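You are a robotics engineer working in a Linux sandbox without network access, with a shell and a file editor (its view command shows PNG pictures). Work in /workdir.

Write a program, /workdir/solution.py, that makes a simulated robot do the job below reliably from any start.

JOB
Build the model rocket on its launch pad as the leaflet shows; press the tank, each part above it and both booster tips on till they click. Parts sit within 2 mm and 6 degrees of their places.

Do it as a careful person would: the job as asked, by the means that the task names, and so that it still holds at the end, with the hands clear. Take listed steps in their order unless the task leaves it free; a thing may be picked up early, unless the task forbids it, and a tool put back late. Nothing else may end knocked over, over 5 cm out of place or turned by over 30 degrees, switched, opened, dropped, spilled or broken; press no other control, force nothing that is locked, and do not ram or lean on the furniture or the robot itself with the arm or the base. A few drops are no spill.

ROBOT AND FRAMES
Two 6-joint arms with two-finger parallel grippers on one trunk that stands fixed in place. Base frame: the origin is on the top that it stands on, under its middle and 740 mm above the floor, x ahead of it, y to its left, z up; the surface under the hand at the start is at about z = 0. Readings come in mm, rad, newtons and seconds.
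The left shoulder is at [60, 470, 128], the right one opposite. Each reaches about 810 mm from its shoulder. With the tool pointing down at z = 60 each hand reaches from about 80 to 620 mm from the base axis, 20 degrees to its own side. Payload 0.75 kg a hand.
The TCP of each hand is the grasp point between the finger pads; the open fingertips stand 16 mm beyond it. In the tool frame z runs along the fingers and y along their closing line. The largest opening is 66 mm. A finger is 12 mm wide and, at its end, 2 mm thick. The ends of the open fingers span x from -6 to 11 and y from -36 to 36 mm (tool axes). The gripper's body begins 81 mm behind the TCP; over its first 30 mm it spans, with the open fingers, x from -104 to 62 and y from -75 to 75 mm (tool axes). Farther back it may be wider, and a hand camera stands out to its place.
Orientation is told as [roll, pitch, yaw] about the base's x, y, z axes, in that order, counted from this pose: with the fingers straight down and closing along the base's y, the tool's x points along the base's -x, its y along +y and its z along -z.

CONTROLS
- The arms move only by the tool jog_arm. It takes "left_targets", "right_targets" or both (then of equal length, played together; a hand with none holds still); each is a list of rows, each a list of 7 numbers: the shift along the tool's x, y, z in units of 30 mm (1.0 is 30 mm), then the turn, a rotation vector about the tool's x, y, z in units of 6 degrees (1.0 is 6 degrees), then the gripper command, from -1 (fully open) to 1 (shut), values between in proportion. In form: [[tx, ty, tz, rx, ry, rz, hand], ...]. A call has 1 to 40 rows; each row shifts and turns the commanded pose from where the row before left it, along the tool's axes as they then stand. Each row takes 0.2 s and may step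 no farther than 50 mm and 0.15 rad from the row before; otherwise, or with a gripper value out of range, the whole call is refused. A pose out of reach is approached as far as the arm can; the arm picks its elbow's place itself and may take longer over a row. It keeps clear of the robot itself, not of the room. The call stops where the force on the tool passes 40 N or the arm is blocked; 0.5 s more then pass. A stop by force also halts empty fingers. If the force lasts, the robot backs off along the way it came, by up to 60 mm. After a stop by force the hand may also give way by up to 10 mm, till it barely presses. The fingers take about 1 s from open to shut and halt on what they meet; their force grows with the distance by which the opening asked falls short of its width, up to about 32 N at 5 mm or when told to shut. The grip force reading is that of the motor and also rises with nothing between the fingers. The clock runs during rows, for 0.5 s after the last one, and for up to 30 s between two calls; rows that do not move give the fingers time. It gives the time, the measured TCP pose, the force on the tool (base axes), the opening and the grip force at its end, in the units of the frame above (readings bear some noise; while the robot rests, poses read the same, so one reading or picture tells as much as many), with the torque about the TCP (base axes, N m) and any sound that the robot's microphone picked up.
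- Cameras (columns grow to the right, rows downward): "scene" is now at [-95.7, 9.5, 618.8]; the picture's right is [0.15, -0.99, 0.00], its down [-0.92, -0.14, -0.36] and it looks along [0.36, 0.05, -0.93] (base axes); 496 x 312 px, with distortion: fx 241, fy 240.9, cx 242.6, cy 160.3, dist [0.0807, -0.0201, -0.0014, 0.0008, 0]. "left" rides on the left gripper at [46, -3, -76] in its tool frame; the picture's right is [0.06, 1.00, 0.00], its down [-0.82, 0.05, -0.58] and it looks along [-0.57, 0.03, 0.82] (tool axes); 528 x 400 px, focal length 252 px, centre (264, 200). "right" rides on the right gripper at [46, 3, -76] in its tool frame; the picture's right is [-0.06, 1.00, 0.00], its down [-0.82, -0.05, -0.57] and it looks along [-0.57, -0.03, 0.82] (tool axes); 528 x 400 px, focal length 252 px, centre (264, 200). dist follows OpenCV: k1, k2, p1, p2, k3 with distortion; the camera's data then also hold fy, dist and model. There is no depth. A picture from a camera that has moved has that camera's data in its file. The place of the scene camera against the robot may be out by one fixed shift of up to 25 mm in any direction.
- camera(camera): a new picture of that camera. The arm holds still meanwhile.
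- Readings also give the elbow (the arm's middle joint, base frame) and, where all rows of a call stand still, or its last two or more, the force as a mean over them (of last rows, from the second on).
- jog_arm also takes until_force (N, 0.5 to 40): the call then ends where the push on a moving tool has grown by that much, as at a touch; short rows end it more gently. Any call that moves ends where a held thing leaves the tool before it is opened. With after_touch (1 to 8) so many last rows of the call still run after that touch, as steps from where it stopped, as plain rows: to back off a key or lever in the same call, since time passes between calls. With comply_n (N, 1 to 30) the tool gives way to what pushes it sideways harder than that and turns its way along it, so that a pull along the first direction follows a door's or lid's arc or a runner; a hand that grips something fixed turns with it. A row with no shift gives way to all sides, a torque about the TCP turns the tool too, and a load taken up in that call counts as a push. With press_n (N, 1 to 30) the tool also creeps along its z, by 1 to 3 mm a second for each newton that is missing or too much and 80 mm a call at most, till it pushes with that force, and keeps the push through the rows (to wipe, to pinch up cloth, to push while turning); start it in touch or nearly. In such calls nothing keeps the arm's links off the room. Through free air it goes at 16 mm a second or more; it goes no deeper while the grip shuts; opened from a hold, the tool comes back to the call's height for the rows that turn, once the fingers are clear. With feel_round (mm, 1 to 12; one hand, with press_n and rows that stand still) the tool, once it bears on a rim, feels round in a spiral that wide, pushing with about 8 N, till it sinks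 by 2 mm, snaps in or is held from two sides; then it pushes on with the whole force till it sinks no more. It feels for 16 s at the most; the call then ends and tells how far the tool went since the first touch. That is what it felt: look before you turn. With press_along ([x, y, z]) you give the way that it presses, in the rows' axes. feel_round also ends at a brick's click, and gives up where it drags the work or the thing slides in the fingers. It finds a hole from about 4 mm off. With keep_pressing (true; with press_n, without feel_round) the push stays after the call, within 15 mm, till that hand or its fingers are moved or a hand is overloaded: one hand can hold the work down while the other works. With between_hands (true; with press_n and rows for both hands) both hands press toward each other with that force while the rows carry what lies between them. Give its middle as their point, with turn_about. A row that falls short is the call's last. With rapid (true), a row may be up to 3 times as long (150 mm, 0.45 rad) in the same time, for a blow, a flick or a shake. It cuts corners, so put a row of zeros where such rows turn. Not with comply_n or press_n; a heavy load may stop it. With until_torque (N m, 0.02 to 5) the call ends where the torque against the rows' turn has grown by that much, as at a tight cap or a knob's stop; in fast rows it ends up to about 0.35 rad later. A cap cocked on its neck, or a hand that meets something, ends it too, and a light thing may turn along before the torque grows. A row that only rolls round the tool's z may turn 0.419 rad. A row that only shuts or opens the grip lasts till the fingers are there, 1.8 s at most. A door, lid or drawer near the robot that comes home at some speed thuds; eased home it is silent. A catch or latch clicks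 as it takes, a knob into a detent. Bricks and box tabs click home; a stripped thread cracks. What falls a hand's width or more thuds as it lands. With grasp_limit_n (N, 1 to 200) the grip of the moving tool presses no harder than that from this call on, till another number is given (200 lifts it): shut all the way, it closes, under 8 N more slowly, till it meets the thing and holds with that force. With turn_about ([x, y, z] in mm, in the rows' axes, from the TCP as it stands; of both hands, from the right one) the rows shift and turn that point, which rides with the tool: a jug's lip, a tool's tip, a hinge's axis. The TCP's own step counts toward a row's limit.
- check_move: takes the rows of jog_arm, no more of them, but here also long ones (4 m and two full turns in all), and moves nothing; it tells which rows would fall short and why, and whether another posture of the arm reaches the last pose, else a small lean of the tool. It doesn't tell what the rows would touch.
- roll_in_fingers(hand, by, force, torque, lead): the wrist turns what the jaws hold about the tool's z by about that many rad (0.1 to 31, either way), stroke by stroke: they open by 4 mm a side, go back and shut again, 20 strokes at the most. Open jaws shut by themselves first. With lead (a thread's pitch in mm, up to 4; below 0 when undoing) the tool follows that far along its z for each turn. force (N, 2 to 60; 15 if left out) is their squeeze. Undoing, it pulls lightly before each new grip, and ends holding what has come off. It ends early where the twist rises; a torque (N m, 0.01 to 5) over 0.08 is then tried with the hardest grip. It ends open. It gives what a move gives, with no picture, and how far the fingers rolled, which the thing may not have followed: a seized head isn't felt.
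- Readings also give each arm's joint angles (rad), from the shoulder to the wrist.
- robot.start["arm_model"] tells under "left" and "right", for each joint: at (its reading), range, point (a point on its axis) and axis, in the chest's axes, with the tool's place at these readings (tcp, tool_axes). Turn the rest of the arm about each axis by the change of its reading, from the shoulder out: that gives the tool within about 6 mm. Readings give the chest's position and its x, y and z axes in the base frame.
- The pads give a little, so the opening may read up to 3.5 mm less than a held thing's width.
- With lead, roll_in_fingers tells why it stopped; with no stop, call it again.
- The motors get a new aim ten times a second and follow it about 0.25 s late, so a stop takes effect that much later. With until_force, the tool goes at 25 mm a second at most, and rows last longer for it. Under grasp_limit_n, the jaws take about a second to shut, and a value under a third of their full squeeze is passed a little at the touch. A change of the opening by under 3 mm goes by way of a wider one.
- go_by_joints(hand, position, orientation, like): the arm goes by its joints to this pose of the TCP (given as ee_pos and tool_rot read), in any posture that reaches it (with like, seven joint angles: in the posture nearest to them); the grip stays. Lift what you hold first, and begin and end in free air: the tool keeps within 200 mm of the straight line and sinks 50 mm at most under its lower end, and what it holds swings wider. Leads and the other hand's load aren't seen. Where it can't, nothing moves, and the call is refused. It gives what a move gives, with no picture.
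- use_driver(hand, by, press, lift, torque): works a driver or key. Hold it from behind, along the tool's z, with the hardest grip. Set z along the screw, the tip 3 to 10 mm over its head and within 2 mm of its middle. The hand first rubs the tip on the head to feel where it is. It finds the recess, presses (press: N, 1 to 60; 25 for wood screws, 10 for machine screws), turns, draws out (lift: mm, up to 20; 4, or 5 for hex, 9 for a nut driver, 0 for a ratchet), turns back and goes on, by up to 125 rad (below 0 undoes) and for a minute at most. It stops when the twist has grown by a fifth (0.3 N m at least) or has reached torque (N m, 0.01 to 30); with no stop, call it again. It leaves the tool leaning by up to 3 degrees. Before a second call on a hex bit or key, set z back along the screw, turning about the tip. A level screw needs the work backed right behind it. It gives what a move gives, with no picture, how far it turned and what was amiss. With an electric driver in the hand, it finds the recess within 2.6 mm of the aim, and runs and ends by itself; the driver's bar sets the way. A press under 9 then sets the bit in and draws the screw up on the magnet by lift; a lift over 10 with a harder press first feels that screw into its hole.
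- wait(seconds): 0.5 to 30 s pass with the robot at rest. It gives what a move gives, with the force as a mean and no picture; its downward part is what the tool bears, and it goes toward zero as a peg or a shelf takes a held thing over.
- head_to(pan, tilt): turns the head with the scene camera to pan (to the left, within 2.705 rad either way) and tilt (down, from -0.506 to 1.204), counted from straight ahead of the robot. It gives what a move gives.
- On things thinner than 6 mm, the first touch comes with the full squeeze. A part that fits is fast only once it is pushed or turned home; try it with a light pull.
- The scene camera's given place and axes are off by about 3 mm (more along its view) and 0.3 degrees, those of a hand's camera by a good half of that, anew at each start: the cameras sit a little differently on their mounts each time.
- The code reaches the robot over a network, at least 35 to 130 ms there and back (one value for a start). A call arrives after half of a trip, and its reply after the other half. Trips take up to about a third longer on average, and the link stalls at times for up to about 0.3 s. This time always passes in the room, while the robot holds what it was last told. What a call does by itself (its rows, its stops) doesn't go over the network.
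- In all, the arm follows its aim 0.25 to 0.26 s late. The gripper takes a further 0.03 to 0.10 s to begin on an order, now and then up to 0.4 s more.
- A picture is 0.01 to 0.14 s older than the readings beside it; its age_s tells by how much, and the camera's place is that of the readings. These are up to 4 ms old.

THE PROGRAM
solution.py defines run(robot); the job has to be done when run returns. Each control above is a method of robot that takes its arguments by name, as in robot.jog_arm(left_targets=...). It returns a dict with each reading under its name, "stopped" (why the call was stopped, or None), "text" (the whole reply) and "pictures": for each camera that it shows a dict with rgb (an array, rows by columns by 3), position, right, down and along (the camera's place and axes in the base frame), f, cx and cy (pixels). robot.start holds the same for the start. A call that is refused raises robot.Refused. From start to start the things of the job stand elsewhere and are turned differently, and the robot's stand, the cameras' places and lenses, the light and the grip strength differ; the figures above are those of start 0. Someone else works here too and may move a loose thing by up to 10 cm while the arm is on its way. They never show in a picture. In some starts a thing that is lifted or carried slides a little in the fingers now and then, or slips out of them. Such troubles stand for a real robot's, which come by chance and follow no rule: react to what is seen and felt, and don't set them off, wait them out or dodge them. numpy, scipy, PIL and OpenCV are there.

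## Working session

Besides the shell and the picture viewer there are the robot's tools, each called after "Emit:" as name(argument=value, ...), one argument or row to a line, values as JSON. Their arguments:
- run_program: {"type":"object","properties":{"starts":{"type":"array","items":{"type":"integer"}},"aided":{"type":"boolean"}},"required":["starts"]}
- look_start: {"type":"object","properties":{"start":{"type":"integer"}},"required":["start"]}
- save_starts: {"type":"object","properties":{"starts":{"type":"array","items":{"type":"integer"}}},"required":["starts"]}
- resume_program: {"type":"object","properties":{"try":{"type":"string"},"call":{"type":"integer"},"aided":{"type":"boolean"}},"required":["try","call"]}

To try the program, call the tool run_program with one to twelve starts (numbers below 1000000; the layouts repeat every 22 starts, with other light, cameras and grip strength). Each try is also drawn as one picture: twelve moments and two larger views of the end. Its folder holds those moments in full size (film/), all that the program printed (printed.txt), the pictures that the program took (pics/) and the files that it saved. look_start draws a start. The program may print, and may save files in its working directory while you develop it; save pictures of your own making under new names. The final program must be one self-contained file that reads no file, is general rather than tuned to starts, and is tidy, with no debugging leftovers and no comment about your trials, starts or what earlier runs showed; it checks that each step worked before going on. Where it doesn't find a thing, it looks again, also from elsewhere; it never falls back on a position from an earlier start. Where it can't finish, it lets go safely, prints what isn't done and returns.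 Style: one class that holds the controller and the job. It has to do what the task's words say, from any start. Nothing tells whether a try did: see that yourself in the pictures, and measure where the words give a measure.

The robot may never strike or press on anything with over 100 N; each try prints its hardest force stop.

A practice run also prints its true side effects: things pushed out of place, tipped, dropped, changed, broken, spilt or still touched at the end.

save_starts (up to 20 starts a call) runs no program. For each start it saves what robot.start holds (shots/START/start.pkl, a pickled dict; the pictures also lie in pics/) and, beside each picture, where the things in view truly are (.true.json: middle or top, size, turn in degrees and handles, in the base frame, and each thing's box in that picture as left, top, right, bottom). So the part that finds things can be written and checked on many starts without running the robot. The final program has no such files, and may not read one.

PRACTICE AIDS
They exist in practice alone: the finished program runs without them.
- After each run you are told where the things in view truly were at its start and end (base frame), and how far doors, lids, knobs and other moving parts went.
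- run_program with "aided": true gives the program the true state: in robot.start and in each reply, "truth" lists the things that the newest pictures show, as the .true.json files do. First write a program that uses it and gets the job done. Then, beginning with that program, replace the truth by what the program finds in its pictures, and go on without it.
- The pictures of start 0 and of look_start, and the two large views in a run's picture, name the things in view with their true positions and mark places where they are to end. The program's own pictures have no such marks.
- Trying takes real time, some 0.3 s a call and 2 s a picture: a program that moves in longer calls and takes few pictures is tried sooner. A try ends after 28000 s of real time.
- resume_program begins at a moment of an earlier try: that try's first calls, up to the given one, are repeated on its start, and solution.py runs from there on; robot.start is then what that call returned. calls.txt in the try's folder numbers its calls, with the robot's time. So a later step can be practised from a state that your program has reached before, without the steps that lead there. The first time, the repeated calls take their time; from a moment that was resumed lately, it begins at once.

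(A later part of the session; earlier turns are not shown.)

```bash
cd /workdir; sed -n 158,200p runs/014_start10/trace.txt | cut -c1-250; echo; sed -n 120,140p runs/014_start12/trace.txt | cut -c1-250; echo;  sed -n 232,262p runs/014_start12/trace.txt | cut -c1-250
```

```text
[191 t308]   ins fin 0 [-0.7 -0.3 -0.8] [-1.1  0.2 -0.3] [-1.3, -1.1, -0.8]
[191 t308]  slide fin True -0.8
[195 t312]   locate l pad True [145.8 -17.4   0.   -0.   -0.   93. ] moved 0.1 inn [ 0.  -0.3 -0.1 -0.2 -0.  -0.7] 0.81/377/1.00 best 0.81 0.3s
[195 t312]   locate l fin True [ 134.1  -29.6   21.8    0.9    0.1 -132. ] moved 0.6 inn [-0.3  0.5 -0.2  0.4 -0.6  0.1] 0.90/67/1.00 best 0.90 0.1s
[195 t312]  inspect fin [-0.3  0.4 -0.2  0.4 -0.6  0. ]
[195 t312] ==== step 5 tank cpu 48
[197 t319] plan tank right cost 2.4 at [ 368. -430.    0.] lean 0  0.2s
[199 t322]   locate r tank True [ 364.7 -411.     0.2   -0.1   -0.   122.6] moved 19.2 inn [-2.6 20.2  2.1  0.1 -0.5  2.7] 0.79/354/0.76 best 0.79 0.3s
[201 t325]   locate r tank True [ 364.8 -411.1    0.2   -0.1   -0.   122.5] moved 0.2 inn [ 0.  -0.1  0.7 -0.1 -0.3 -0.2] 0.81/343/0.79 best 0.81 0.3s
[202 t326]   settle 2.5 1 [1.  1.  0.2] bias [-1.  1. -5. -0.  8. -2.]
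[203 t328]   settle 1.5 1 [-0.3 -0.6 -0. ] bias [-1. -0. -4.  2.  5. -1.]
[204 t328]   locate r tank True [ 364.9 -411.1    0.2   -0.1   -0.   122.5] moved 0.1 inn [ 0.2 -0.2  0.1 -0.1 -0.2 -0. ] 0.80/282/0.88 best 0.80 0.3s
[207 t333] ! jog_arm stopped in row 7 (right hand): the held thing left the tool; the commanded pose is now the measured one ['stopped in row 7 (right hand): the held thing left the tool; the commanded pose is now the measured one']
[208 t334] Setback: the right arm stopped short.
[211 t338]  seek tank lost [ 362. -411.   34.] -> [ 366. -432.   34.] yaw 120
[211 t338] plan tank right cost 2.3 at [ 366. -432.    0.] lean 0  0.1s
[213 t342]   locate r tank True [ 367.  -427.8    0.    -0.1   -0.   120.5] moved 4.3 inn [ 1.3  4.3  0.3 -0.  -0.3  0.5] 0.79/380/0.73 best 0.79 0.3s
[215 t344]   locate r tank True [ 367.  -427.8    0.1   -0.1   -0.   120.4] moved 0.0 inn [-0.1 -0.1  0.4 -0.2 -0.1 -0. ] 0.80/344/0.80 best 0.80 0.3s
[216 t346]   settle 2.5 1 [ 0.7 -0.6  0.9] bias [ 2.  3. -2. -1.  4.  0.]
[217 t347]   settle 1.5 1 [-0.5 -0.1 -0.7] bias [ 1.  1. -0.  1.  1. -2.]
[218 t347]   locate r tank True [ 367.  -427.9    0.1   -0.1   -0.   120.4] moved 0.0 inn [-0.  -0.1  0.1  0.  -0.1  0. ] 0.81/289/0.88 best 0.81 0.2s
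[222 t356]   grip tank True w 50.7 hold [-0.6  0.5  1.7] axis [ 0.5 -0.1] chg [-0.3 -0.   3. ] [-0.   0.1  5.4] 0.75/265/0.72 0.75/267/0.72
[222 t356]   locate r pad True [150.5 -14.8  -0.2  -0.    0.   93.4] moved 4.7 inn [ 1.4  8.9 -2.1 -0.3 -0.4  0.7] 0.79/436/0.99 best 0.79 0.3s
[225 t361]   settle 1.5 2 [-0.7  0.3 -1.4] bias [-2. -1.  0.  0.  2. -1.]
[226 t361]   grip tank True w 50.7 hold [-0.6  0.6  1.7] axis [ 0.4 -0.1] chg [ 0.1  0.1 -0.1] [ 0.   0.1 -0.2] 0.75/266/0.65 0.75/265/0.65
[226 t361]   locate r pad True [150.9 -14.7  -0.2  -0.    0.   93.5] moved 0.4 inn [-0.5  0.5 -0.4 -0.5 -0.1  0.1] 0.87/248/0.99 best 0.87 0.3s
[226 t361]  enter tank [0. 0. 0.]
[231 t368]   settle 0.8 5 [ 0.3 -1.6 -0.4] bias [ 0. -1. -4.  3.  4. -4.]
[232 t368]   ins tank 0 [-0.4  1.3 14.7] [0.2 0.1 0.2] [2.0, 10.7, 0.1]
[233 t370]   ins tank 0 [-0.4  0.8 14.2] [ 0.1 -0.   0.1] [3.8, 13.4, 0.5]
[234 t371]   ins tank 0 [ 0.2 -1.  12.4] [-0.2 -0.2 -0.2] [1.5, 7.0, -0.7]
[235 t372]   ins tank 0 [-0.4  0.4 11.2] [ 0.2 -0.1  0.2] [-0.5, 3.6, 1.6]
[236 t373]   ins tank 0 [-0.1 -0.8  9.6] [-0.2  0.4  0.1] [-0.5, -5.1, 0.8]
[238 t375]   ins tank 10 [-0.6 -1.8  7.4] [-0.5  0.4  0. ] [1.2, 3.6, 3.9]
[239 t376]   ins tank 14 [-0.6 -2.5  3.8] [-0.8  0.4  0. ] [0.3, 0.7, 3.0]
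[240 t377]   ins tank 18 [-0.5 -2.2  1.6] [-0.7  0.4 -0. ] [1.7, 7.7, 6.8]
[241 t378] ! jog_arm None ['heard: snap']
[243 t380]   ins tank 0 [-0.8 -0.6 -0.2] [-0.6  0.6  0.1] [0.4, -3.5, -3.5]
[243 t380]  click tank True -0.2
[246 t384] ==== step 6 booster cpu 55
[248 t391] plan booster left cost 1.9 at [216. 134.   0.] lean 0  4.8s
[250 t400]   locate l booster True [220.7 129.6  -0.1   0.   -0.    0.4] moved 6.6 inn [ 4.8 -4.7 -0.1  0.2 -0.1  0.3] 0.80/149/0.90 best 0.80 0.2s
[252 t403]   locate l booster True [220.3 130.1   0.5   0.   -0.    1.1] moved 0.9 inn [-0.4  0.8  0.9  0.1 -0.   0.3] 0.83/138/0.83 best 0.83 0.2s

[140 t247]   locate l fin True [151.8 -16.   23.3   0.5   0.  -42.2] moved 1.3 inn [-0.4  0.4  1.4  0.7 -0.1 -0.8] 0.88/65/1.00 best 0.88 0.1s
[140 t247]  inspect fin [-0.4  0.3  1.2  0.5 -0.1 -0.6]
[140 t247] ==== step 4 fin cpu 40
[142 t253] plan fin left cost 9.9 at [115. 172.   5.] lean 0  0.7s
[144 t258]   locate l rack True [139.3 194.5  -0.    0.2   0.2  -0.4] moved 0.1 inn [-0.5  3.4 -0.8  0.3  0.7 -0.2] 0.81/262/0.95 best 0.81 0.2s
[144 t258]   locate l fin True [115.2 171.9   4.9   0.1   0.1  -0.9] moved 0.6 inn [ 0.7  0.3 -0.3 -0.1 -0.3 -0.6] 0.80/132/1.00 best 0.80 0.1s
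[146 t266]   locate l fin False [115.2 171.9   4.9   0.1   0.1  -0.9] moved 0.0 inn None 0.57/92/0.12  0.2s
[146 t266] Setback: the fin is not where it was.
[148 t274] plan fin left cost 13.0 at [115. 172.   5.] lean 0  0.9s
[150 t280]   locate l rack True [139.4 194.5  -0.    0.2   0.2  -0.4] moved 0.0 inn [-0.   0.3  0.3  0.   0.5 -0.2] 0.80/259/0.95 best 0.80 0.3s
[150 t280]   locate l fin True [115.3 171.8   4.9   0.2   0.1  -0.8] moved 0.1 inn [ 0.3 -0.  -0.2  0.1 -0.5  0.1] 0.79/132/1.00 best 0.79 0.1s
[152 t287]   locate l fin True [115.3 180.9   5.    0.2   0.   -0.9] moved 9.1 inn [ 0.   0.   1.3  0.1 -0.4  0. ] 0.86/135/0.95 best 0.86 0.2s
[152 t287] Setback: the fin is not where it was.
[154 t295] plan fin left cost 11.3 at [115. 181.   5.] lean 0  0.6s
[156 t300]   locate l rack True [139.3 194.4  -0.2   0.2   0.2  -0.5] moved 0.0 inn [-0.3  0.  -1.1  0.   0.5 -0.2] 0.82/263/0.96 best 0.82 0.3s
[156 t300]   locate l fin True [115.2 171.6   5.    0.2  -0.   -0.7] moved 9.3 inn [-0.   0.   0.   0.  -0.5  0. ] 0.81/135/1.00 best 0.81 0.2s
[158 t303]   locate l fin True [114.9 171.6   5.2   0.2  -0.1  -0.5] moved 0.3 inn [-0.5  0.6  0.6 -0.  -0.7  0.1] 0.86/143/1.00 best 0.86 0.3s
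[159 t305]   settle 2.5 1 [ 1.9 -1.5  0.8] bias [-1.  0. -5. -4.  8. -3.]
[160 t307]   settle 1.5 1 [ 1.1 -0.4  0.6] bias [-3. -1. -1. -4.  4. -1.]
[161 t307]   locate l fin True [114.9 171.6   5.2   0.2  -0.1  -0.5] moved 0.0 inn [-0.3  0.1 -0.5 -0.  -0.3  0.1] 0.84/136/0.95 best 0.84 0.2s
[165 t318]   grip fin True w 3.9 hold [1.2 1.  0.9] axis [0.4 0.1] chg [-0.  -0.2  0.9] [-0.1 -0.3  0.8] 0.90/79/1.00 0.90/79/1.00

[289 t509] ==== step 8 tip cpu 76
[291 t515] plan tip left cost 1.3 at [207. 342.   0.] lean 0  8.5s
[293 t527]   locate l tip True [206.6 340.1   0.1   0.    0.   -0. ] moved 2.3 inn [-0.4 -2.5  0.9 -0.   0.  -0. ] 0.84/55/1.00 best 0.84 0.2s
[295 t530]   locate l tip True [206.6 339.6   0.1  -0.    0.   -0. ] moved 0.5 inn [ 0.2 -0.7  0.3  0.1  0.   0.1] 0.86/54/1.00 best 0.86 0.3s
[296 t532]   settle 2.5 1 [ 0.9 -1.1  1.2] bias [-2.  2. -6.  0. 10. -4.]
[297 t533]   settle 1.5 1 [1.2 0.  0. ] bias [-2.  1. -5. -3. 12. -6.]
[298 t533]   locate l tip True [206.7 339.6   0.1   0.    0.   -0.2] moved 0.0 inn [-0.1  0.  -0.4  0.1  0.2 -0.2] 0.86/54/1.00 best 0.86 0.2s
[302 t543]   grip tip False w 25.7 hold [ 0.5  1.2 -0.7] axis [-0.1  0.2] chg [0. 0. 0.] [0. 0. 0.] 0.83/31/0.47 0.85/32/0.46
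[302 t543]  set_down tip
[304 t552]   settle 2 1 [-0.6  1.   0.1] bias [-3.  1. -5. -2.  8. -6.]
[309 t559] Setback: the tip is not in the fingers as it was.
[311 t565] plan tip right cost 1.0 at [342.   4.   0.] lean -10  8.9s
[313 t579]   locate r tip True [341.3   2.2   0.1  -0.    0.  -59.9] moved 2.4 inn [-1.5 -2.7  0.6 -0.   0.1  0. ] 0.81/54/1.00 best 0.81 0.2s
[315 t583]   locate r tip True [341.4   2.3   0.1  -0.    0.  -59.9] moved 0.2 inn [ 0.6  0.4  0.3 -0.1  0.1  0. ] 0.82/51/1.00 best 0.82 0.2s
[316 t584]   settle 2.5 1 [ 0.8 -0.5 -1. ] bias [-1. -3.  2.  3. -2. -0.]
[317 t586]   settle 1.5 1 [-0.1  0.9  1.1] bias [-2. -1.  2.  4. -1.  0.]
[318 t586]   locate r tip True [341.6   2.5   0.1  -0.1   0.  -59.9] moved 0.3 inn [ 0.3  0.2  0.3 -0.4  0.2  0. ] 0.82/54/1.00 best 0.82 0.2s
[322 t593]   grip tip True w 25.8 hold [ 0.2 -0.5 -0.1] axis [-12.2  -0.1] chg [0.8 0.  0.4] [-0.   1.7  0. ] 0.83/31/1.00 0.85/32/1.00
[322 t593]   locate r pad True [139.8  -3.    0.   -0.   -0.    5.7] moved 1.0 inn [-0.8  2.5 -1.9 -0.2 -0.6 -0.3] 0.74/458/0.96 best 0.74 0.4s
[324 t596]   settle 1.5 1 [-0.3  0.   2. ] bias [-2. -1.  6.  2. -5.  0.]
[325 t596]   grip tip True w 25.8 hold [ 0.2 -0.6 -0.3] axis [-12.   -0.1] chg [ 0.  -0.1 -0.2] [ 0.  -0.2 -0. ] 0.73/28/1.00 0.76/29/1.00
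[325 t596]   locate r pad True [139.8  -2.8   0.   -0.   -0.    5.7] moved 0.2 inn [ 0.6 -0.1  0.6 -0.3 -0.6  0.2] 0.70/396/0.97 best 0.70 0.3s
[325 t596]  enter tip [0. 0. 0.]
[329 t602]   settle 0.8 4 [ 0.3 -0.4 -0.2] bias [-4. -1.  4.  4. -4. -0.]
[330 t603]   ins tip 0 [-1.1  0.4 10.1] [ 0.1  0.3 -0.1] [-1.5, 14.5, 2.4]
[331 t604]   ins tip 0 [0.4 0.2 9.4] [ 0.1  0.1 -0.1] [-0.8, 10.6, 2.0]
[332 t605]   ins tip 0 [ 0.2 -0.4  7.5] [ 0.1  0.2 -0. ] [0.2, -0.9, 3.5]
[333 t606]   ins tip 0 [ 0.2 -0.3  7. ] [0.1 0.2 0. ] [0.7, -0.1, 4.5]
[335 t608]   ins tip 10 [-0.2 -0.2  5.9] [-0.1  0.1  0.1] [-0.3, 3.6, 6.4]
[336 t609]   ins tip 14 [-1.4 -0.9  3.1] [-0.1  0.5  0.1] [-0.9, 6.2, 8.4]
[337 t610] ! jog_arm None ['heard: snap']
```

```bash
cd /workdir; sed -n 325,375p runs/014_start4/trace.txt | cut -c1-220; echo; sed -n 308,326p runs/014_start1/trace.txt | cut -c1-220;  cat src/e_kinematics.py
```

```text
[436 t709]   ins upper stage 0 [-0.2 -0.9  8.4] [-0.1 -0.1 -0. ] [1.2, 0.0, 2.8]
[437 t710]   ins upper stage 0 [-0.8  0.2  7.2] [0.1 0.  0. ] [-0.5, -3.0, 0.8]
[438 t711]   ins upper stage 0 [-0.4 -0.5  4.1] [-0.3  0.2  0. ] [-1.8, -4.8, 0.1]
[440 t713] ! jog_arm None ['heard: snap']
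[442 t716]   ins upper stage 0 [-0.2 -0.5 -0.3] [-0.3  0.2  0.1] [2.4, 11.9, 5.7]
[442 t716]  click upper stage True -0.3
[445 t719] ==== step 12 nose cpu 101
[447 t724] plan nose right cost 1.1 at [ 110. -201.    0.] lean -10  0.6s
[449 t729]   locate r nose True [ 112.  -200.9   -0.2    0.    -0.     0.2] moved 2.3 inn [ 2.4 -0.2 -2.8  0.1 -0.1  0.1] 0.74/68/1.00 best 0.74 0.3s
[451 t732]   locate r nose True [ 111.8 -201.    -0.2    0.    -0.     0.1] moved 0.3 inn [-0.2 -0.4  0.5 -0.2 -0.1 -0.2] 0.78/70/1.00 best 0.78 0.3s
[452 t733]   settle 2.5 1 [-0.6  1.   0.3] bias [-1.  5. -7. -1.  3.  1.]
[456 t738] ! jog_arm stopped in row 2 (right hand): the force on the tool passed its limit at 40 N (the readings are from after the stop); the commanded pose is now the measured one ['stopped in row 2 (right hand): the f
[457 t739] Setback: the right arm stopped short.
[460 t745] plan nose right cost 1.1 at [ 112. -201.   -0.] lean -10  0.6s
[462 t750]   locate r nose True [ 111.5 -201.2   -0.2    0.    -0.    -0.1] moved 0.3 inn [-0.2  1.  -1.7  0.2 -0.  -0.2] 0.75/68/1.00 best 0.75 0.2s
[464 t753]   locate r nose True [ 111.6 -201.2   -0.2   -0.    -0.    -0.3] moved 0.2 inn [ 0.  -0.8  1.  -0.4 -0.1 -0.2] 0.76/69/1.00 best 0.76 0.2s
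[465 t755]   settle 2.5 1 [ 1.6  1.2 -0.8] bias [ 2. -2. -0.  2.  6.  3.]
[470 t760] ! jog_arm stopped in row 2 (right hand): the force on the tool passed its limit at 47 N (the readings are from after the stop); the commanded pose is now the measured one ['stopped in row 2 (right hand): the f
[471 t761] Setback: the right arm stopped short.
[474 t768] plan nose right cost 1.1 at [ 112. -201.   -0.] lean -10  0.7s
[476 t772]   locate r nose True [ 111.9 -201.6   -0.2   -0.    -0.    -0.1] moved 0.5 inn [ 0.9  0.5 -1.4  0.1 -0.   0.1] 0.74/67/1.00 best 0.74 0.2s
[478 t775]   locate r nose True [ 111.7 -201.4   -0.3   -0.    -0.     0.2] moved 0.3 inn [-0.9 -0.5  1.2 -0.3  0.1 -0.4] 0.78/68/1.00 best 0.78 0.3s
[479 t777]   settle 2.5 1 [0.7 0.4 0.3] bias [ 1. -0.  1. -1. -0.  2.]
[484 t783] ! jog_arm stopped in row 2 (right hand): the force on the tool passed its limit at 41 N (the readings are from after the stop); the commanded pose is now the measured one ['stopped in row 2 (right hand): the f
[485 t784] Setback: the right arm stopped short.
[488 t790] plan nose right cost 1.0 at [ 112. -201.   -0.] lean -10  0.8s
[490 t795]   locate r nose True [ 111.7 -201.5   -0.3   -0.    -0.    -0.1] moved 0.1 inn [-0.2 -0.  -1.4  0.   0.  -0.2] 0.75/68/1.00 best 0.75 0.3s
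[492 t798]   locate r nose True [ 111.9 -201.5   -0.3   -0.    -0.     0.2] moved 0.2 inn [ 0.2 -0.8  1.1 -0.4 -0.1  0.3] 0.74/67/1.00 best 0.74 0.3s
[493 t800]   settle 2.5 1 [0.  1.  2.8] bias [-2.  3.  4.  2. -5. -2.]
[497 t805] ! jog_arm stopped in row 2 (right hand): the force on the tool passed its limit at 40 N (the readings are from after the stop); the commanded pose is now the measured one ['stopped in row 2 (right hand): the f
[498 t806] Setback: the right arm stopped short.
[501 t813] plan nose right cost 0.9 at [ 112. -201.   -0.] lean -10  0.9s
[503 t818]   locate r nose True [ 112.2 -201.8   -0.3   -0.1   -0.    -0. ] moved 0.4 inn [ 1.4  0.4 -1.2 -0.  -0.1 -0.3] 0.74/66/1.00 best 0.74 0.3s
[505 t821]   locate r nose True [ 112.  -201.5   -0.3   -0.1   -0.    -0.8] moved 0.3 inn [-1.4 -0.5  0.9 -0.2  0.2 -0.9] 0.77/70/1.00 best 0.77 0.2s
[506 t822]   settle 2.5 1 [-0.3  0.5  0. ] bias [ 1.  1. -1. -4.  4.  4.]
[511 t828]   settle 1.5 5 [-0.4  1.3  2.8] bias [ -3.  27.   7.  -6. -10.   9.]
[512 t828]   locate r nose True [ 111.9 -201.4   -0.3   -0.     0.    -1.5] moved 0.1 inn [-0.6  0.2  1.2  0.1  0.2 -0.5] 0.76/68/1.00 best 0.76 0.2s
[513 t829]   settle 1.2 1 [-0.1  1.2  2. ] bias [ -3.  30.   7.  -7. -10.  15.]
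[514 t830] ! jog_arm stopped in row 1 (right hand): the force on the tool passed its limit at 40 N (the readings are from after the stop); the commanded pose is now the measured one ['stopped in row 1 (right hand): the f
[519 t838]   grip nose True w 36.0 hold [2.5 0.1 1.4] axis [-10.9  -0.5] chg [ 1.2  0.2 -1. ] [-0.4  0.6  0.5] 0.77/58/1.00 0.76/56/1.00
[519 t838]   locate r pad True [151.7  23.2   0.4   0.1   0.3  85.9] moved 0.4 inn [-0.7  0.2  0.1  0.5  0.3  0.4] 0.73/572/0.99 best 0.73 0.5s
[521 t841]   settle 1.5 1 [ 0.6 -0.1 -0.1] bias [ 0. -0.  1.  1. -1.  1.]
[522 t841]   grip nose True w 36.1 hold [2.6 0.1 1.7] axis [-11.2  -0.4] chg [0.2 0.  0.3] [ 0.1  0.3 -0.1] 0.71/54/1.00 0.74/54/1.00
[522 t841]   locate r pad True [151.7  22.9   0.4   0.1   0.3  85.9] moved 0.3 inn [ 0.3 -0.   0.8  0.2 -0.   0.1] 0.72/361/0.98 best 0.72 0.5s
[522 t841]  enter nose [0. 0. 0.]
[525 t845]   settle 0.8 3 [-0.3 -0.1 -0.1] bias [  2.   3. -10.  -4.   4.   2.]
[526 t846]   ins nose 0 [-0.4  1.4 11.8] [ 0.4  0.1 -0. ] [3.1, 9.4, 4.1]
[527 t847]   ins nose 0 [-0.4 -2.  11. ] [-0.6  0.1 -0. ] [-2.1, -8.1, -5.0]
[528 t848]   ins nose 0 [ 1.  -0.2  9.7] [-0.  -0.3  0. ] [3.5, 17.0, 5.3]
[529 t850]   ins nose 0 [-0.4 -0.4  9.7] [-0.1 -0.1  0.2] [3.1, 14.4, 3.7]
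[530 t851]   ins nose 0 [0.2 0.2 8.3] [ 0.  -0.2 -0.1] [4.0, 15.5, 4.7]

[390 t607]   ins upper stage 0 [-0.3  0.2 11.6] [ 0.1 -0.1 -0. ] [0.9, 4.3, 3.9]
[391 t608]   ins upper stage 0 [-0.5 -0.3  9. ] [-0.  -0.1 -0. ] [-0.6, 3.1, 2.2]
[392 t609]   ins upper stage 0 [-0.2 -0.1  3.6] [-0.4  0.  -0. ] [-1.6, -3.3, 0.7]
[394 t611] ! jog_arm None ['heard: snap']
[396 t613]   ins upper stage 0 [-0.7 -2.9  0.1] [-1.5  0.4 -0.1] [-1.8, -8.9, -5.3]
[396 t613]  click upper stage True 0.1
[399 t616] ==== step 12 nose cpu 89
[401 t621] plan nose right cost 0.8 at [ 143. -309.    0.] lean -10  0.7s
[403 t626]   locate r nose True [ 141.7 -309.9   -0.1    0.    -0.    -0.3] moved 1.6 inn [-0.7 -1.4 -1.8  0.  -0.3 -0.4] 0.75/67/1.00 best 0.75 0.3s
[405 t629]   locate r nose True [ 141.7 -309.7   -0.1   -0.    -0.1   -0.4] moved 0.2 inn [ 0.1  0.2  0.2 -0.3 -0.1 -0.1] 0.80/72/1.00 best 0.80 0.3s
[406 t630]   settle 2.5 1 [-2.   0.7  0.1] bias [-10.  -1.   4.   6.  -0. -13.]
[411 t636]   settle 1.5 5 [ 1.1 -1.6  0.8] bias [ 12.  18.   4.  15. -25.  -9.]
[412 t636]   locate r nose True [ 141.7 -309.8   -0.1   -0.1   -0.1   -1. ] moved 0.1 inn [ 0.1 -0.6  0.6 -0.2 -0.  -0.8] 0.76/69/1.00 best 0.76 0.3s
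[413 t637] ! jog_arm stopped in row 1 (right hand): the force on the tool passed its limit at 40 N (the readings are from after the stop); the commanded pose is now the measured one ['stopped in row 1 (right hand): the f
[418 t645]   grip nose True w 36.0 hold [ 0.7 -1.2  0.1] axis [-10.7  -0.1] chg [ 0.2 -0.3 -0.6] [ 0.1  0.6 -0.1] 0.78/53/1.00 0.79/54/1.00
[418 t645]   locate r pad True [155.5  17.3  -0.    0.3  -0.1 -92.7] moved 0.3 inn [-0.6 -0.3  0.4  0.1  0.1  0.3] 0.80/604/0.98 best 0.80 0.5s
[420 t649]   settle 1.5 1 [ 1.4 -0.3  1.7] bias [ 1.  4. -3.  0.  4. -0.]
[421 t649]   grip nose True w 36.0 hold [ 0.8 -1.1  0.2] axis [-11.2  -0.2] chg [0.2 0.  0.1] [-0.   0.6  0. ] 0.74/50/1.00 0.74/50/1.00
[421 t649]   locate r pad True [155.5  17.4  -0.    0.3  -0.1 -92.9] moved 0.1 inn [-0.1  0.  -0.5 -0.   0.  -0.5] 0.79/378/0.95 best 0.79 0.4s
# -------------------------------------------------------------------------------- kinematics

JOINTS = [0, 1, 3, 4, 5, 6]              # the robot lists seven joints, of which these move
UPPER_ARM_ELEVATION = 1.3748             # with the shoulder joint at zero
JOINT_AXES = np.eye(3)[[2, 1, 1, 0, 1, 0]]
TOOL_AHEAD = rot((0, -np.pi / 2, 0)) @ TOOL_DOWN
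SAFE_WRIST_BEND = 0.35
JOINT_STIFFNESS = np.array([150, 260, 230, 60, 60, 30])      # N m per rad


def read_frame(readings, hand):
    turn = Rotation.from_euler("xyz", readings[f"{hand}_tool_rot"]).as_matrix()
    return pose(turn @ TOOL_DOWN, readings[f"{hand}_ee_pos"])


def forward(arm, joints):
    """The tool frame, the places of the joints, and the Jacobian about the TCP."""
    upper, fore, hand = arm.lengths
    angles = joints - np.array([0, UPPER_ARM_ELEVATION, np.pi / 2 - UPPER_ARM_ELEVATION, 0, 0, 0])
    turn, place, axes, places = np.eye(3), arm.shoulder, [], []
    for axis, angle, link in zip(JOINT_AXES, angles, (0, upper, fore, 0, 0, hand)):
        axes.append(turn @ axis)
        places.append(place)
        turn = turn @ rot(axis * angle)
        place = place + link * turn[:, 0]
    axes, places = np.array(axes), np.array(places)
    return pose(turn @ TOOL_AHEAD, place), places, np.c_[np.cross(axes, place - places), axes].T


def backward(arm, tool):
    """Joints for a tool frame, and how much reach is left; beyond reach the wrist is drawn in."""
    upper, fore, hand = arm.lengths
    x, y, z = tool[:3, 3] - hand * tool[:3, 2] - arm.shoulder
    farthest = np.sqrt(max((upper + fore - 4) ** 2 - z * z, 1e4))
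    radial = min(np.hypot(x, y), farthest)
    span = np.hypot(radial, z)
    lift = np.arctan2(z, radial) + np.arccos(min((upper ** 2 + span ** 2 - fore ** 2) / (2 * upper * span), 1))
    slope = np.arctan2(z - upper * np.sin(lift), radial - upper * np.cos(lift))
    waist = np.arctan2(y, x)
    wrist = rot((0, slope, 0)) @ rot((0, 0, -waist)) @ tool[:3, :3] @ TOOL_AHEAD.T
    joints = np.array([waist, UPPER_ARM_ELEVATION - lift, np.pi / 2 - slope - UPPER_ARM_ELEVATION + lift,
                       np.arctan2(wrist[1, 0], -wrist[2, 0]), np.arccos(np.clip(wrist[0, 0], -1, 1)),
                       np.arctan2(wrist[0, 1], wrist[0, 2])])
    return joints, farthest - np.hypot(x, y)


def gravity_levers(arm, joints):
    """Per joint, the lever (m) on which the hand's weight turns it forward."""
    tool, _, jacobian = forward(arm, joints)
    return -(jacobian[2] + np.cross(jacobian[3:].T, -110 * tool[:3, 2])[:, 2]) / 1000


def true_tool(arm, joints):
    """Where the tool truly is at these joint readings, and its Jacobian for the arm's errors."""
    levers = gravity_levers(arm, joints)
    offsets, flex, mount = arm.errors.reshape(3, 6)
    tool, _, jacobian = forward(arm, joints + offsets + flex * levers)
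    mounting = np.kron(np.eye(2), tool[:3, :3])
    return tool @ pose(rot(mount[3:]), mount[:3]), np.hstack([jacobian, jacobian * levers, mounting])


def joints_for(arm, tool):
    """The joint readings at which the tool truly is at this frame, and the reach that is left."""
    offsets, flex, mount = arm.errors.reshape(3, 6)
    joints, spare = backward(arm, tool @ inverse(pose(rot(mount[3:]), mount[:3])))
    return joints - offsets - flex * gravity_levers(arm, joints - offsets), spare


def motor_aim(arm, joints, direction):
    """The aim that brings the soft joints here against weight and friction, moving that way,
    and presses the held part straight down with the arm's push."""
    levers = gravity_levers(arm, joints)
    sag = levers * (0, 0.044, 0.030, 0.05, 0.12, 0)
    friction = np.array([0.005, 0.027 * abs(levers[1]), 0.006, 0.002, 0.003, 0.005])
    aim = joints - sag + friction * direction + arm.bias
    if arm.push:
        tool, _, jacobian = forward(arm, joints)
        sinking = -(jacobian.T @ carried_to(tool[:3, :3] @ arm.grip[:3, 3]).T)[:, 2] / 1000
        aim += arm.push * sinking / JOINT_STIFFNESS
    return aim
```

```bash
cd /workdir; cat src/a_geometry.py src/b_shapes.py
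```

```text
"""Builds the model rocket on its launch pad with two arms and their cameras.

Colour templates find the parts roughly, and edge fits of their models locate them exactly. One
Kalman filter holds the places of all things together with the errors of both arms, so every
picture also calibrates the arm that took it. Lengths are in mm and angles in rad.
"""
from itertools import product
from types import SimpleNamespace as Record

import cv2
import numpy as np
from scipy.optimize import linear_sum_assignment
from scipy.spatial import ConvexHull
from scipy.spatial.transform import Rotation

# ---------------------------------------------------------------------------------- geometry

DEG = np.pi / 180
UP = np.array([0.0, 0.0, 1.0])
TOOL_DOWN = np.diag([-1.0, 1.0, -1.0])


def rot(vector):
    return cv2.Rodrigues(np.asarray(vector, float))[0]


def rotvec(matrix):
    return Rotation.from_matrix(matrix).as_rotvec()


def pose(rotation=np.eye(3), position=(0, 0, 0)):
    result = np.eye(4)
    result[:3, :3], result[:3, 3] = rotation, position
    return result


def shift(vector):
    return pose(position=vector)


def upright(x=0.0, y=0.0, z=0.0, yaw=0.0):
    return pose(rot(UP * yaw), (x, y, z))


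def inverse(frame):
    return pose(frame[:3, :3].T, -frame[:3, :3].T @ frame[:3, 3])


def apply(frame, points):
    return np.asarray(points, float) @ frame[:3, :3].T + frame[:3, 3]


def nudge(frame, twist, pivot=None):
    """Shifts a frame by twist[:3] and turns it by twist[3:] about a pivot (its own origin)."""
    pivot = frame[:3, 3] if pivot is None else pivot
    turn = rot(twist[3:])
    return pose(turn, pivot + twist[:3] - turn @ pivot) @ frame


def twist_between(start, end):
    return np.r_[end[:3, 3] - start[:3, 3], rotvec(end[:3, :3] @ start[:3, :3].T)]


def yaw_between(start, end):
    turn = end[:3, :3] @ start[:3, :3].T
    return np.arctan2(turn[1, 0], turn[0, 0])


def carried_to(offset):
    """Matrix that tells a small twist about a point that lies `offset` farther on."""
    result = np.eye(6)
    result[:3, 3:] = np.cross(np.eye(3), offset).T
    return result


def wrap(angle):
    return (angle + np.pi) % (2 * np.pi) - np.pi


def length(vector):
    return float(np.linalg.norm(vector))


# ------------------------------------------------------------------------------------ shapes
# A shape has edge samples (points, tangents), samples of round walls whose outline depends on
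# the view, solids that hide edges (cones, hulls), and coloured convex patches.

SAMPLE_SPACING = 2.4
RING = 40.6                              # from the tank's axis to that of a booster


def new_shape():
    return Record(points=[], tangents=[], walls=[], cones=[], hulls=[], patches=[])


def planes(points):
    return np.unique(ConvexHull(points).equations.round(5), axis=0)


def rectangle(a, b, z):
    return [(a, b, z), (-a, b, z), (-a, -b, z), (a, -b, z)]


def circle(radius, z, count, x=0.0, y=0.0):
    angles = (np.arange(count) + 0.5) * 2 * np.pi / count
    return np.c_[x + radius * np.cos(angles), y + radius * np.sin(angles), np.full(count, z)]


def add_edges(shape, corners, closed=False):
    corners = np.array(corners, float)
    for start, end in zip(corners, np.roll(corners, -1, 0) if closed else corners[1:]):
        count = int(np.ceil(length(end - start) / SAMPLE_SPACING))
        shape.points += list(np.linspace(start, end, count + 2)[1:-1])
        shape.tangents += [end - start] * count


def add_circles(shape, circles, x=0.0):
    for radius, z in circles:
        points = circle(radius, z, int(np.clip(2 * np.pi * radius / SAMPLE_SPACING, 20, 100)), x)
        shape.points += list(points)
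        shape.tangents += list(np.cross(UP, points - (x, 0, z)))


def add_lathe(shape, profile, colour=None, x=0.0, bore=0.0, smooth=False):
    """Adds a solid of revolution from (radius, height) pairs; its corners show unless smooth."""
    for (r0, z0), (r1, z1) in zip(profile, profile[1:]):
        if z1 > z0:
            shape.cones.append((x, 0, r0, z0, r1, z1, bore))
            slope = (r1 - r0) / (z1 - z0)
            heights = np.arange(z0 + 0.5, z1, 0.8)
            shape.walls += [(x, 0, r0 + slope * (z - z0), z, slope) for z in heights]
    add_circles(shape, profile[:1] if smooth else profile, x)
    if colour:
        shape.patches.append((colour, np.vstack([circle(r, z, 16, x) for r, z in profile])))


def add_block(shape, corners, colour=None):
    shape.hulls.append(planes(corners))
    if colour:
        shape.patches.append((colour, np.array(corners, float)))


def add_peg(shape, colour, radius, foot, shoulder, top):
    add_lathe(shape, [(radius, foot), (radius, shoulder), (radius - 1.35, top)], colour)


def add_key(shape, colour, foot, shoulder, top):
    levels = [rectangle(11, 7.1, foot), rectangle(11, 7.1, shoulder), rectangle(9.05, 5.15, top)]
    add_block(shape, sum(levels, []), colour)
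    for level in levels:
        add_edges(shape, level, closed=True)
    for upright_edge in zip(levels[0], levels[1]):
        add_edges(shape, upright_edge)


def finished(shape):
    for field, width in (("points", 3), ("tangents", 3), ("walls", 5), ("cones", 7)):
        setattr(shape, field, np.array(getattr(shape, field), float).reshape(-1, width))
    shape.tangents /= np.linalg.norm(shape.tangents, axis=1, keepdims=True)
    shape.corners = np.vstack([points for _, points in shape.patches])
    shape.solids = [planes(points) for _, points in shape.patches]
    shape.middle = (shape.corners.min(0) + shape.corners.max(0)) / 2
    shape.radius = np.linalg.norm(shape.corners - shape.middle, axis=1).max()
    shape.height = shape.corners[:, 2].max()
    return shape


def joined(members):
    """One shape from (shape, upright frame) pairs."""
    whole = new_shape()
    for shape, frame in members:
        turn, offset = frame[:3, :3], frame[:3, 3]
        whole.points += list(apply(frame, shape.points))
        whole.tangents += list(shape.tangents @ turn.T)
        for field, heights in (("walls", [3]), ("cones", [3, 5])):
            rows = getattr(shape, field).copy()
            rows[:, :2] = rows[:, :2] @ turn[:2, :2].T + offset[:2]
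            rows[:, heights] += offset[2]
            getattr(whole, field).extend(rows)
        whole.hulls += [hull @ inverse(frame) for hull in shape.hulls]
        whole.patches += [(colour, apply(frame, points)) for colour, points in shape.patches]
    return finished(whole)


def pad_shape():
    shape = new_shape()
    add_lathe(shape, [(72, 0), (72, 11.2), (68.1, 15.8)], "black")
    add_key(shape, "black", 15.8, 32.4, 35.2)
    return finished(shape)


def tail_shape():
    shape = new_shape()
    add_lathe(shape, [(26, 0), (26, 60)], "grey", smooth=True)
    rim = [point for point in circle(26, 60, 64) if abs(point[0] * point[1]) < 328]
    shape.points += rim
    shape.tangents += list(np.cross(UP, rim))
    add_key(shape, "grey", 60, 69.5, 71.8)
    half = [(25.85, 2.82), (21.95, 2.82), (21.95, 5.35), (16.55, 5.35)]
    slot = [(x, y, 60) for x, y in half] + [(x, -y, 60) for x, y in half[::-1]]
    mouth = [slot[0], (25.85, 2.82, 6), (25.85, -2.82, 6), slot[-1]]
    for quarter in range(4):
        for outline in (slot, mouth):
            add_edges(shape, apply(upright(yaw=(45 + 90 * quarter) * DEG), outline))
    return finished(shape)


def tank_shape():
    shape = new_shape()
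    add_lathe(shape, [(26, 0), (26, 57.8)], "white")
    add_circles(shape, [(26, 44.2), (26, 50)])
    shape.patches.append(("red", np.vstack([circle(25, z, 6) for z in (44, 50)])))
    add_peg(shape, "white", 11.6, 57.8, 65.7, 67)
    for x in (RING, -RING):
        add_lathe(shape, [(14.5, 9.3), (14.5, 23.3)], "white", x, bore=11.4)
        add_circles(shape, [(11.6, 9.3), (11.3, 23.3)], x)
    return finished(shape)


def stage_shape(colour, profile, peg_radius):
    shape = new_shape()
    add_lathe(shape, profile, colour)
    top = profile[-1][1]
    add_peg(shape, colour, peg_radius, top, top + 7.8, top + 9)
    return finished(shape)


def cone_shape(colour, radius, skirt, height):
    """A dome on a short skirt; its outline is sampled finely, as views from above need that."""
    shape = new_shape()
    rise = np.linspace(0, 0.999, 240)
    radii, heights = radius * np.sqrt(1 - rise ** 2), skirt + rise * (height - skirt)
    add_lathe(shape, [(radius, 0), *zip(radii[::34], heights[::34])], colour, smooth=True)
    shape.walls = [wall for wall in shape.walls if wall[3] < skirt]
    shape.walls += [(0, 0, *wall) for wall in zip(radii, heights, np.gradient(radii, heights))]
    add_circles(shape, [(radius, skirt)])
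    return finished(shape)


def booster_shape():
    shape = new_shape()
    add_lathe(shape, [(8.5, 0), (6, 9.6)], "black", smooth=True)
    add_lathe(shape, [(8.2, 9.6), (10.8, 13), (10.8, 70.3)], "orange")
    add_lathe(shape, [(13.5, 70.3), (13.5, 87.7)], "orange")
    add_peg(shape, "orange", 6.85, 87.7, 94.5, 96)
    return finished(shape)


def fin_shape():
    """The origin lies under the back of the bar, and x runs along the blade."""
    shape = new_shape()
    bar = [[(inset, 5 - inset, z), (inset, inset - 5, z), (4.6 - inset, inset - 5, z),
            (4.6 - inset, 5 - inset, z)] for inset, z in ((0, 54), (0, 2), (1.3, 0))]
    add_block(shape, sum(bar, []), "red")
    for level in bar:
        add_edges(shape, [level[3], *level[:3]])
    for upright_edge in zip(bar[0], bar[1]):
        add_edges(shape, upright_edge)
    faces = [[(4.6, 2 * y, 54), (4.6, y, 54), (11.1, y, 54), (49.9, y, 17.8), (49.9, y, 2), (4.6, y, 2)]
             for y in (2.5, -2.5)]
    soles = [[(48.6, y, 0), (4.6, y, 0)] for y in (1.2, -1.2)]
    add_block(shape, faces[0][1:] + faces[1][1:] + soles[0] + soles[1], "red")
    for outline in faces + soles + list(zip(faces[0][2:4], faces[1][2:4])):
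        add_edges(shape, outline)
    return finished(shape)


def rack_shape():
    shape = new_shape()
    add_block(shape, rectangle(35, 92, 0) + rectangle(35, 92, 5), "grey")
    add_edges(shape, rectangle(35, 92, 5), closed=True)
    return finished(shape)


def stand_shape():
    shape = new_shape()
    add_block(shape, rectangle(60, 28, 0) + rectangle(60, 28, 5), "grey")
    for x in (30, -30):
        add_lathe(shape, [(15, 5), (15, 35)], "grey", x)
    return finished(shape)


def leaflet_shape():
    """The origin lies under the middle of the front edge, and x runs to the back."""
    shape = new_shape()
    add_block(shape, [(x, y, z) for x, z in ((0, 0), (96.5, 265), (193, 0)) for y in (210, -210)], "white")
    return finished(shape)


def leaflet_foot_shape():
    """The leaflet's lowest strip with the table round it, by which it is found."""
    shape = new_shape()
    add_block(shape, [(x, y, z) for x in (-25, 18) for y in (245, -245) for z in (-1, 0)], "table")
    add_block(shape, [(x, y, z) for x, z in ((0, 0), (18, 0), (9, 25)) for y in (210, -210)], "pale")
    return finished(shape)


def finger_corners(opening, side):
    """Corners of a finger's cross-sections from its end to its root, in the tool frame."""
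    sections = (((0.5, 10.5), (0, 2.5), 14), ((-21, 21), (4, 24), -40),
                ((-23, 30), (2.5, 29), -48), ((-25, 32), (2.5, 35), -78))
    return [np.array([(x, side * (opening / 2 + y), z) for x in xs for y in ys]) for xs, ys, z in sections]


def fingers_shape(opening):
    shape = new_shape()
    for side in (1, -1):
        sections = finger_corners(opening, side)
        for pair in zip(sections, sections[1:]):
            add_block(shape, np.vstack(pair), "black")
    return finished(shape)


SHAPES = {
    "pad": pad_shape(),
    "tail": tail_shape(),
    "fin": fin_shape(),
    "tank": tank_shape(),
    "booster": booster_shape(),
    "tip": cone_shape("white", 13.5, 8.5, 30),
    "adapter": stage_shape("black", [(26, 0), (26, 10), (19, 22)], 11.1),
    "upper stage": stage_shape("blue", [(19, 0), (19, 40)], 9),
    "nose": cone_shape("red", 19, 10.5, 48),
    "rack": rack_shape(),
    "stand": stand_shape(),
    "leaflet": leaflet_shape(),
}
LEAFLET_FOOT = leaflet_foot_shape()
RACK_PLACES = [shift((-24.5, y, 5)) for y in (-69, -23, 23, 69)]
```

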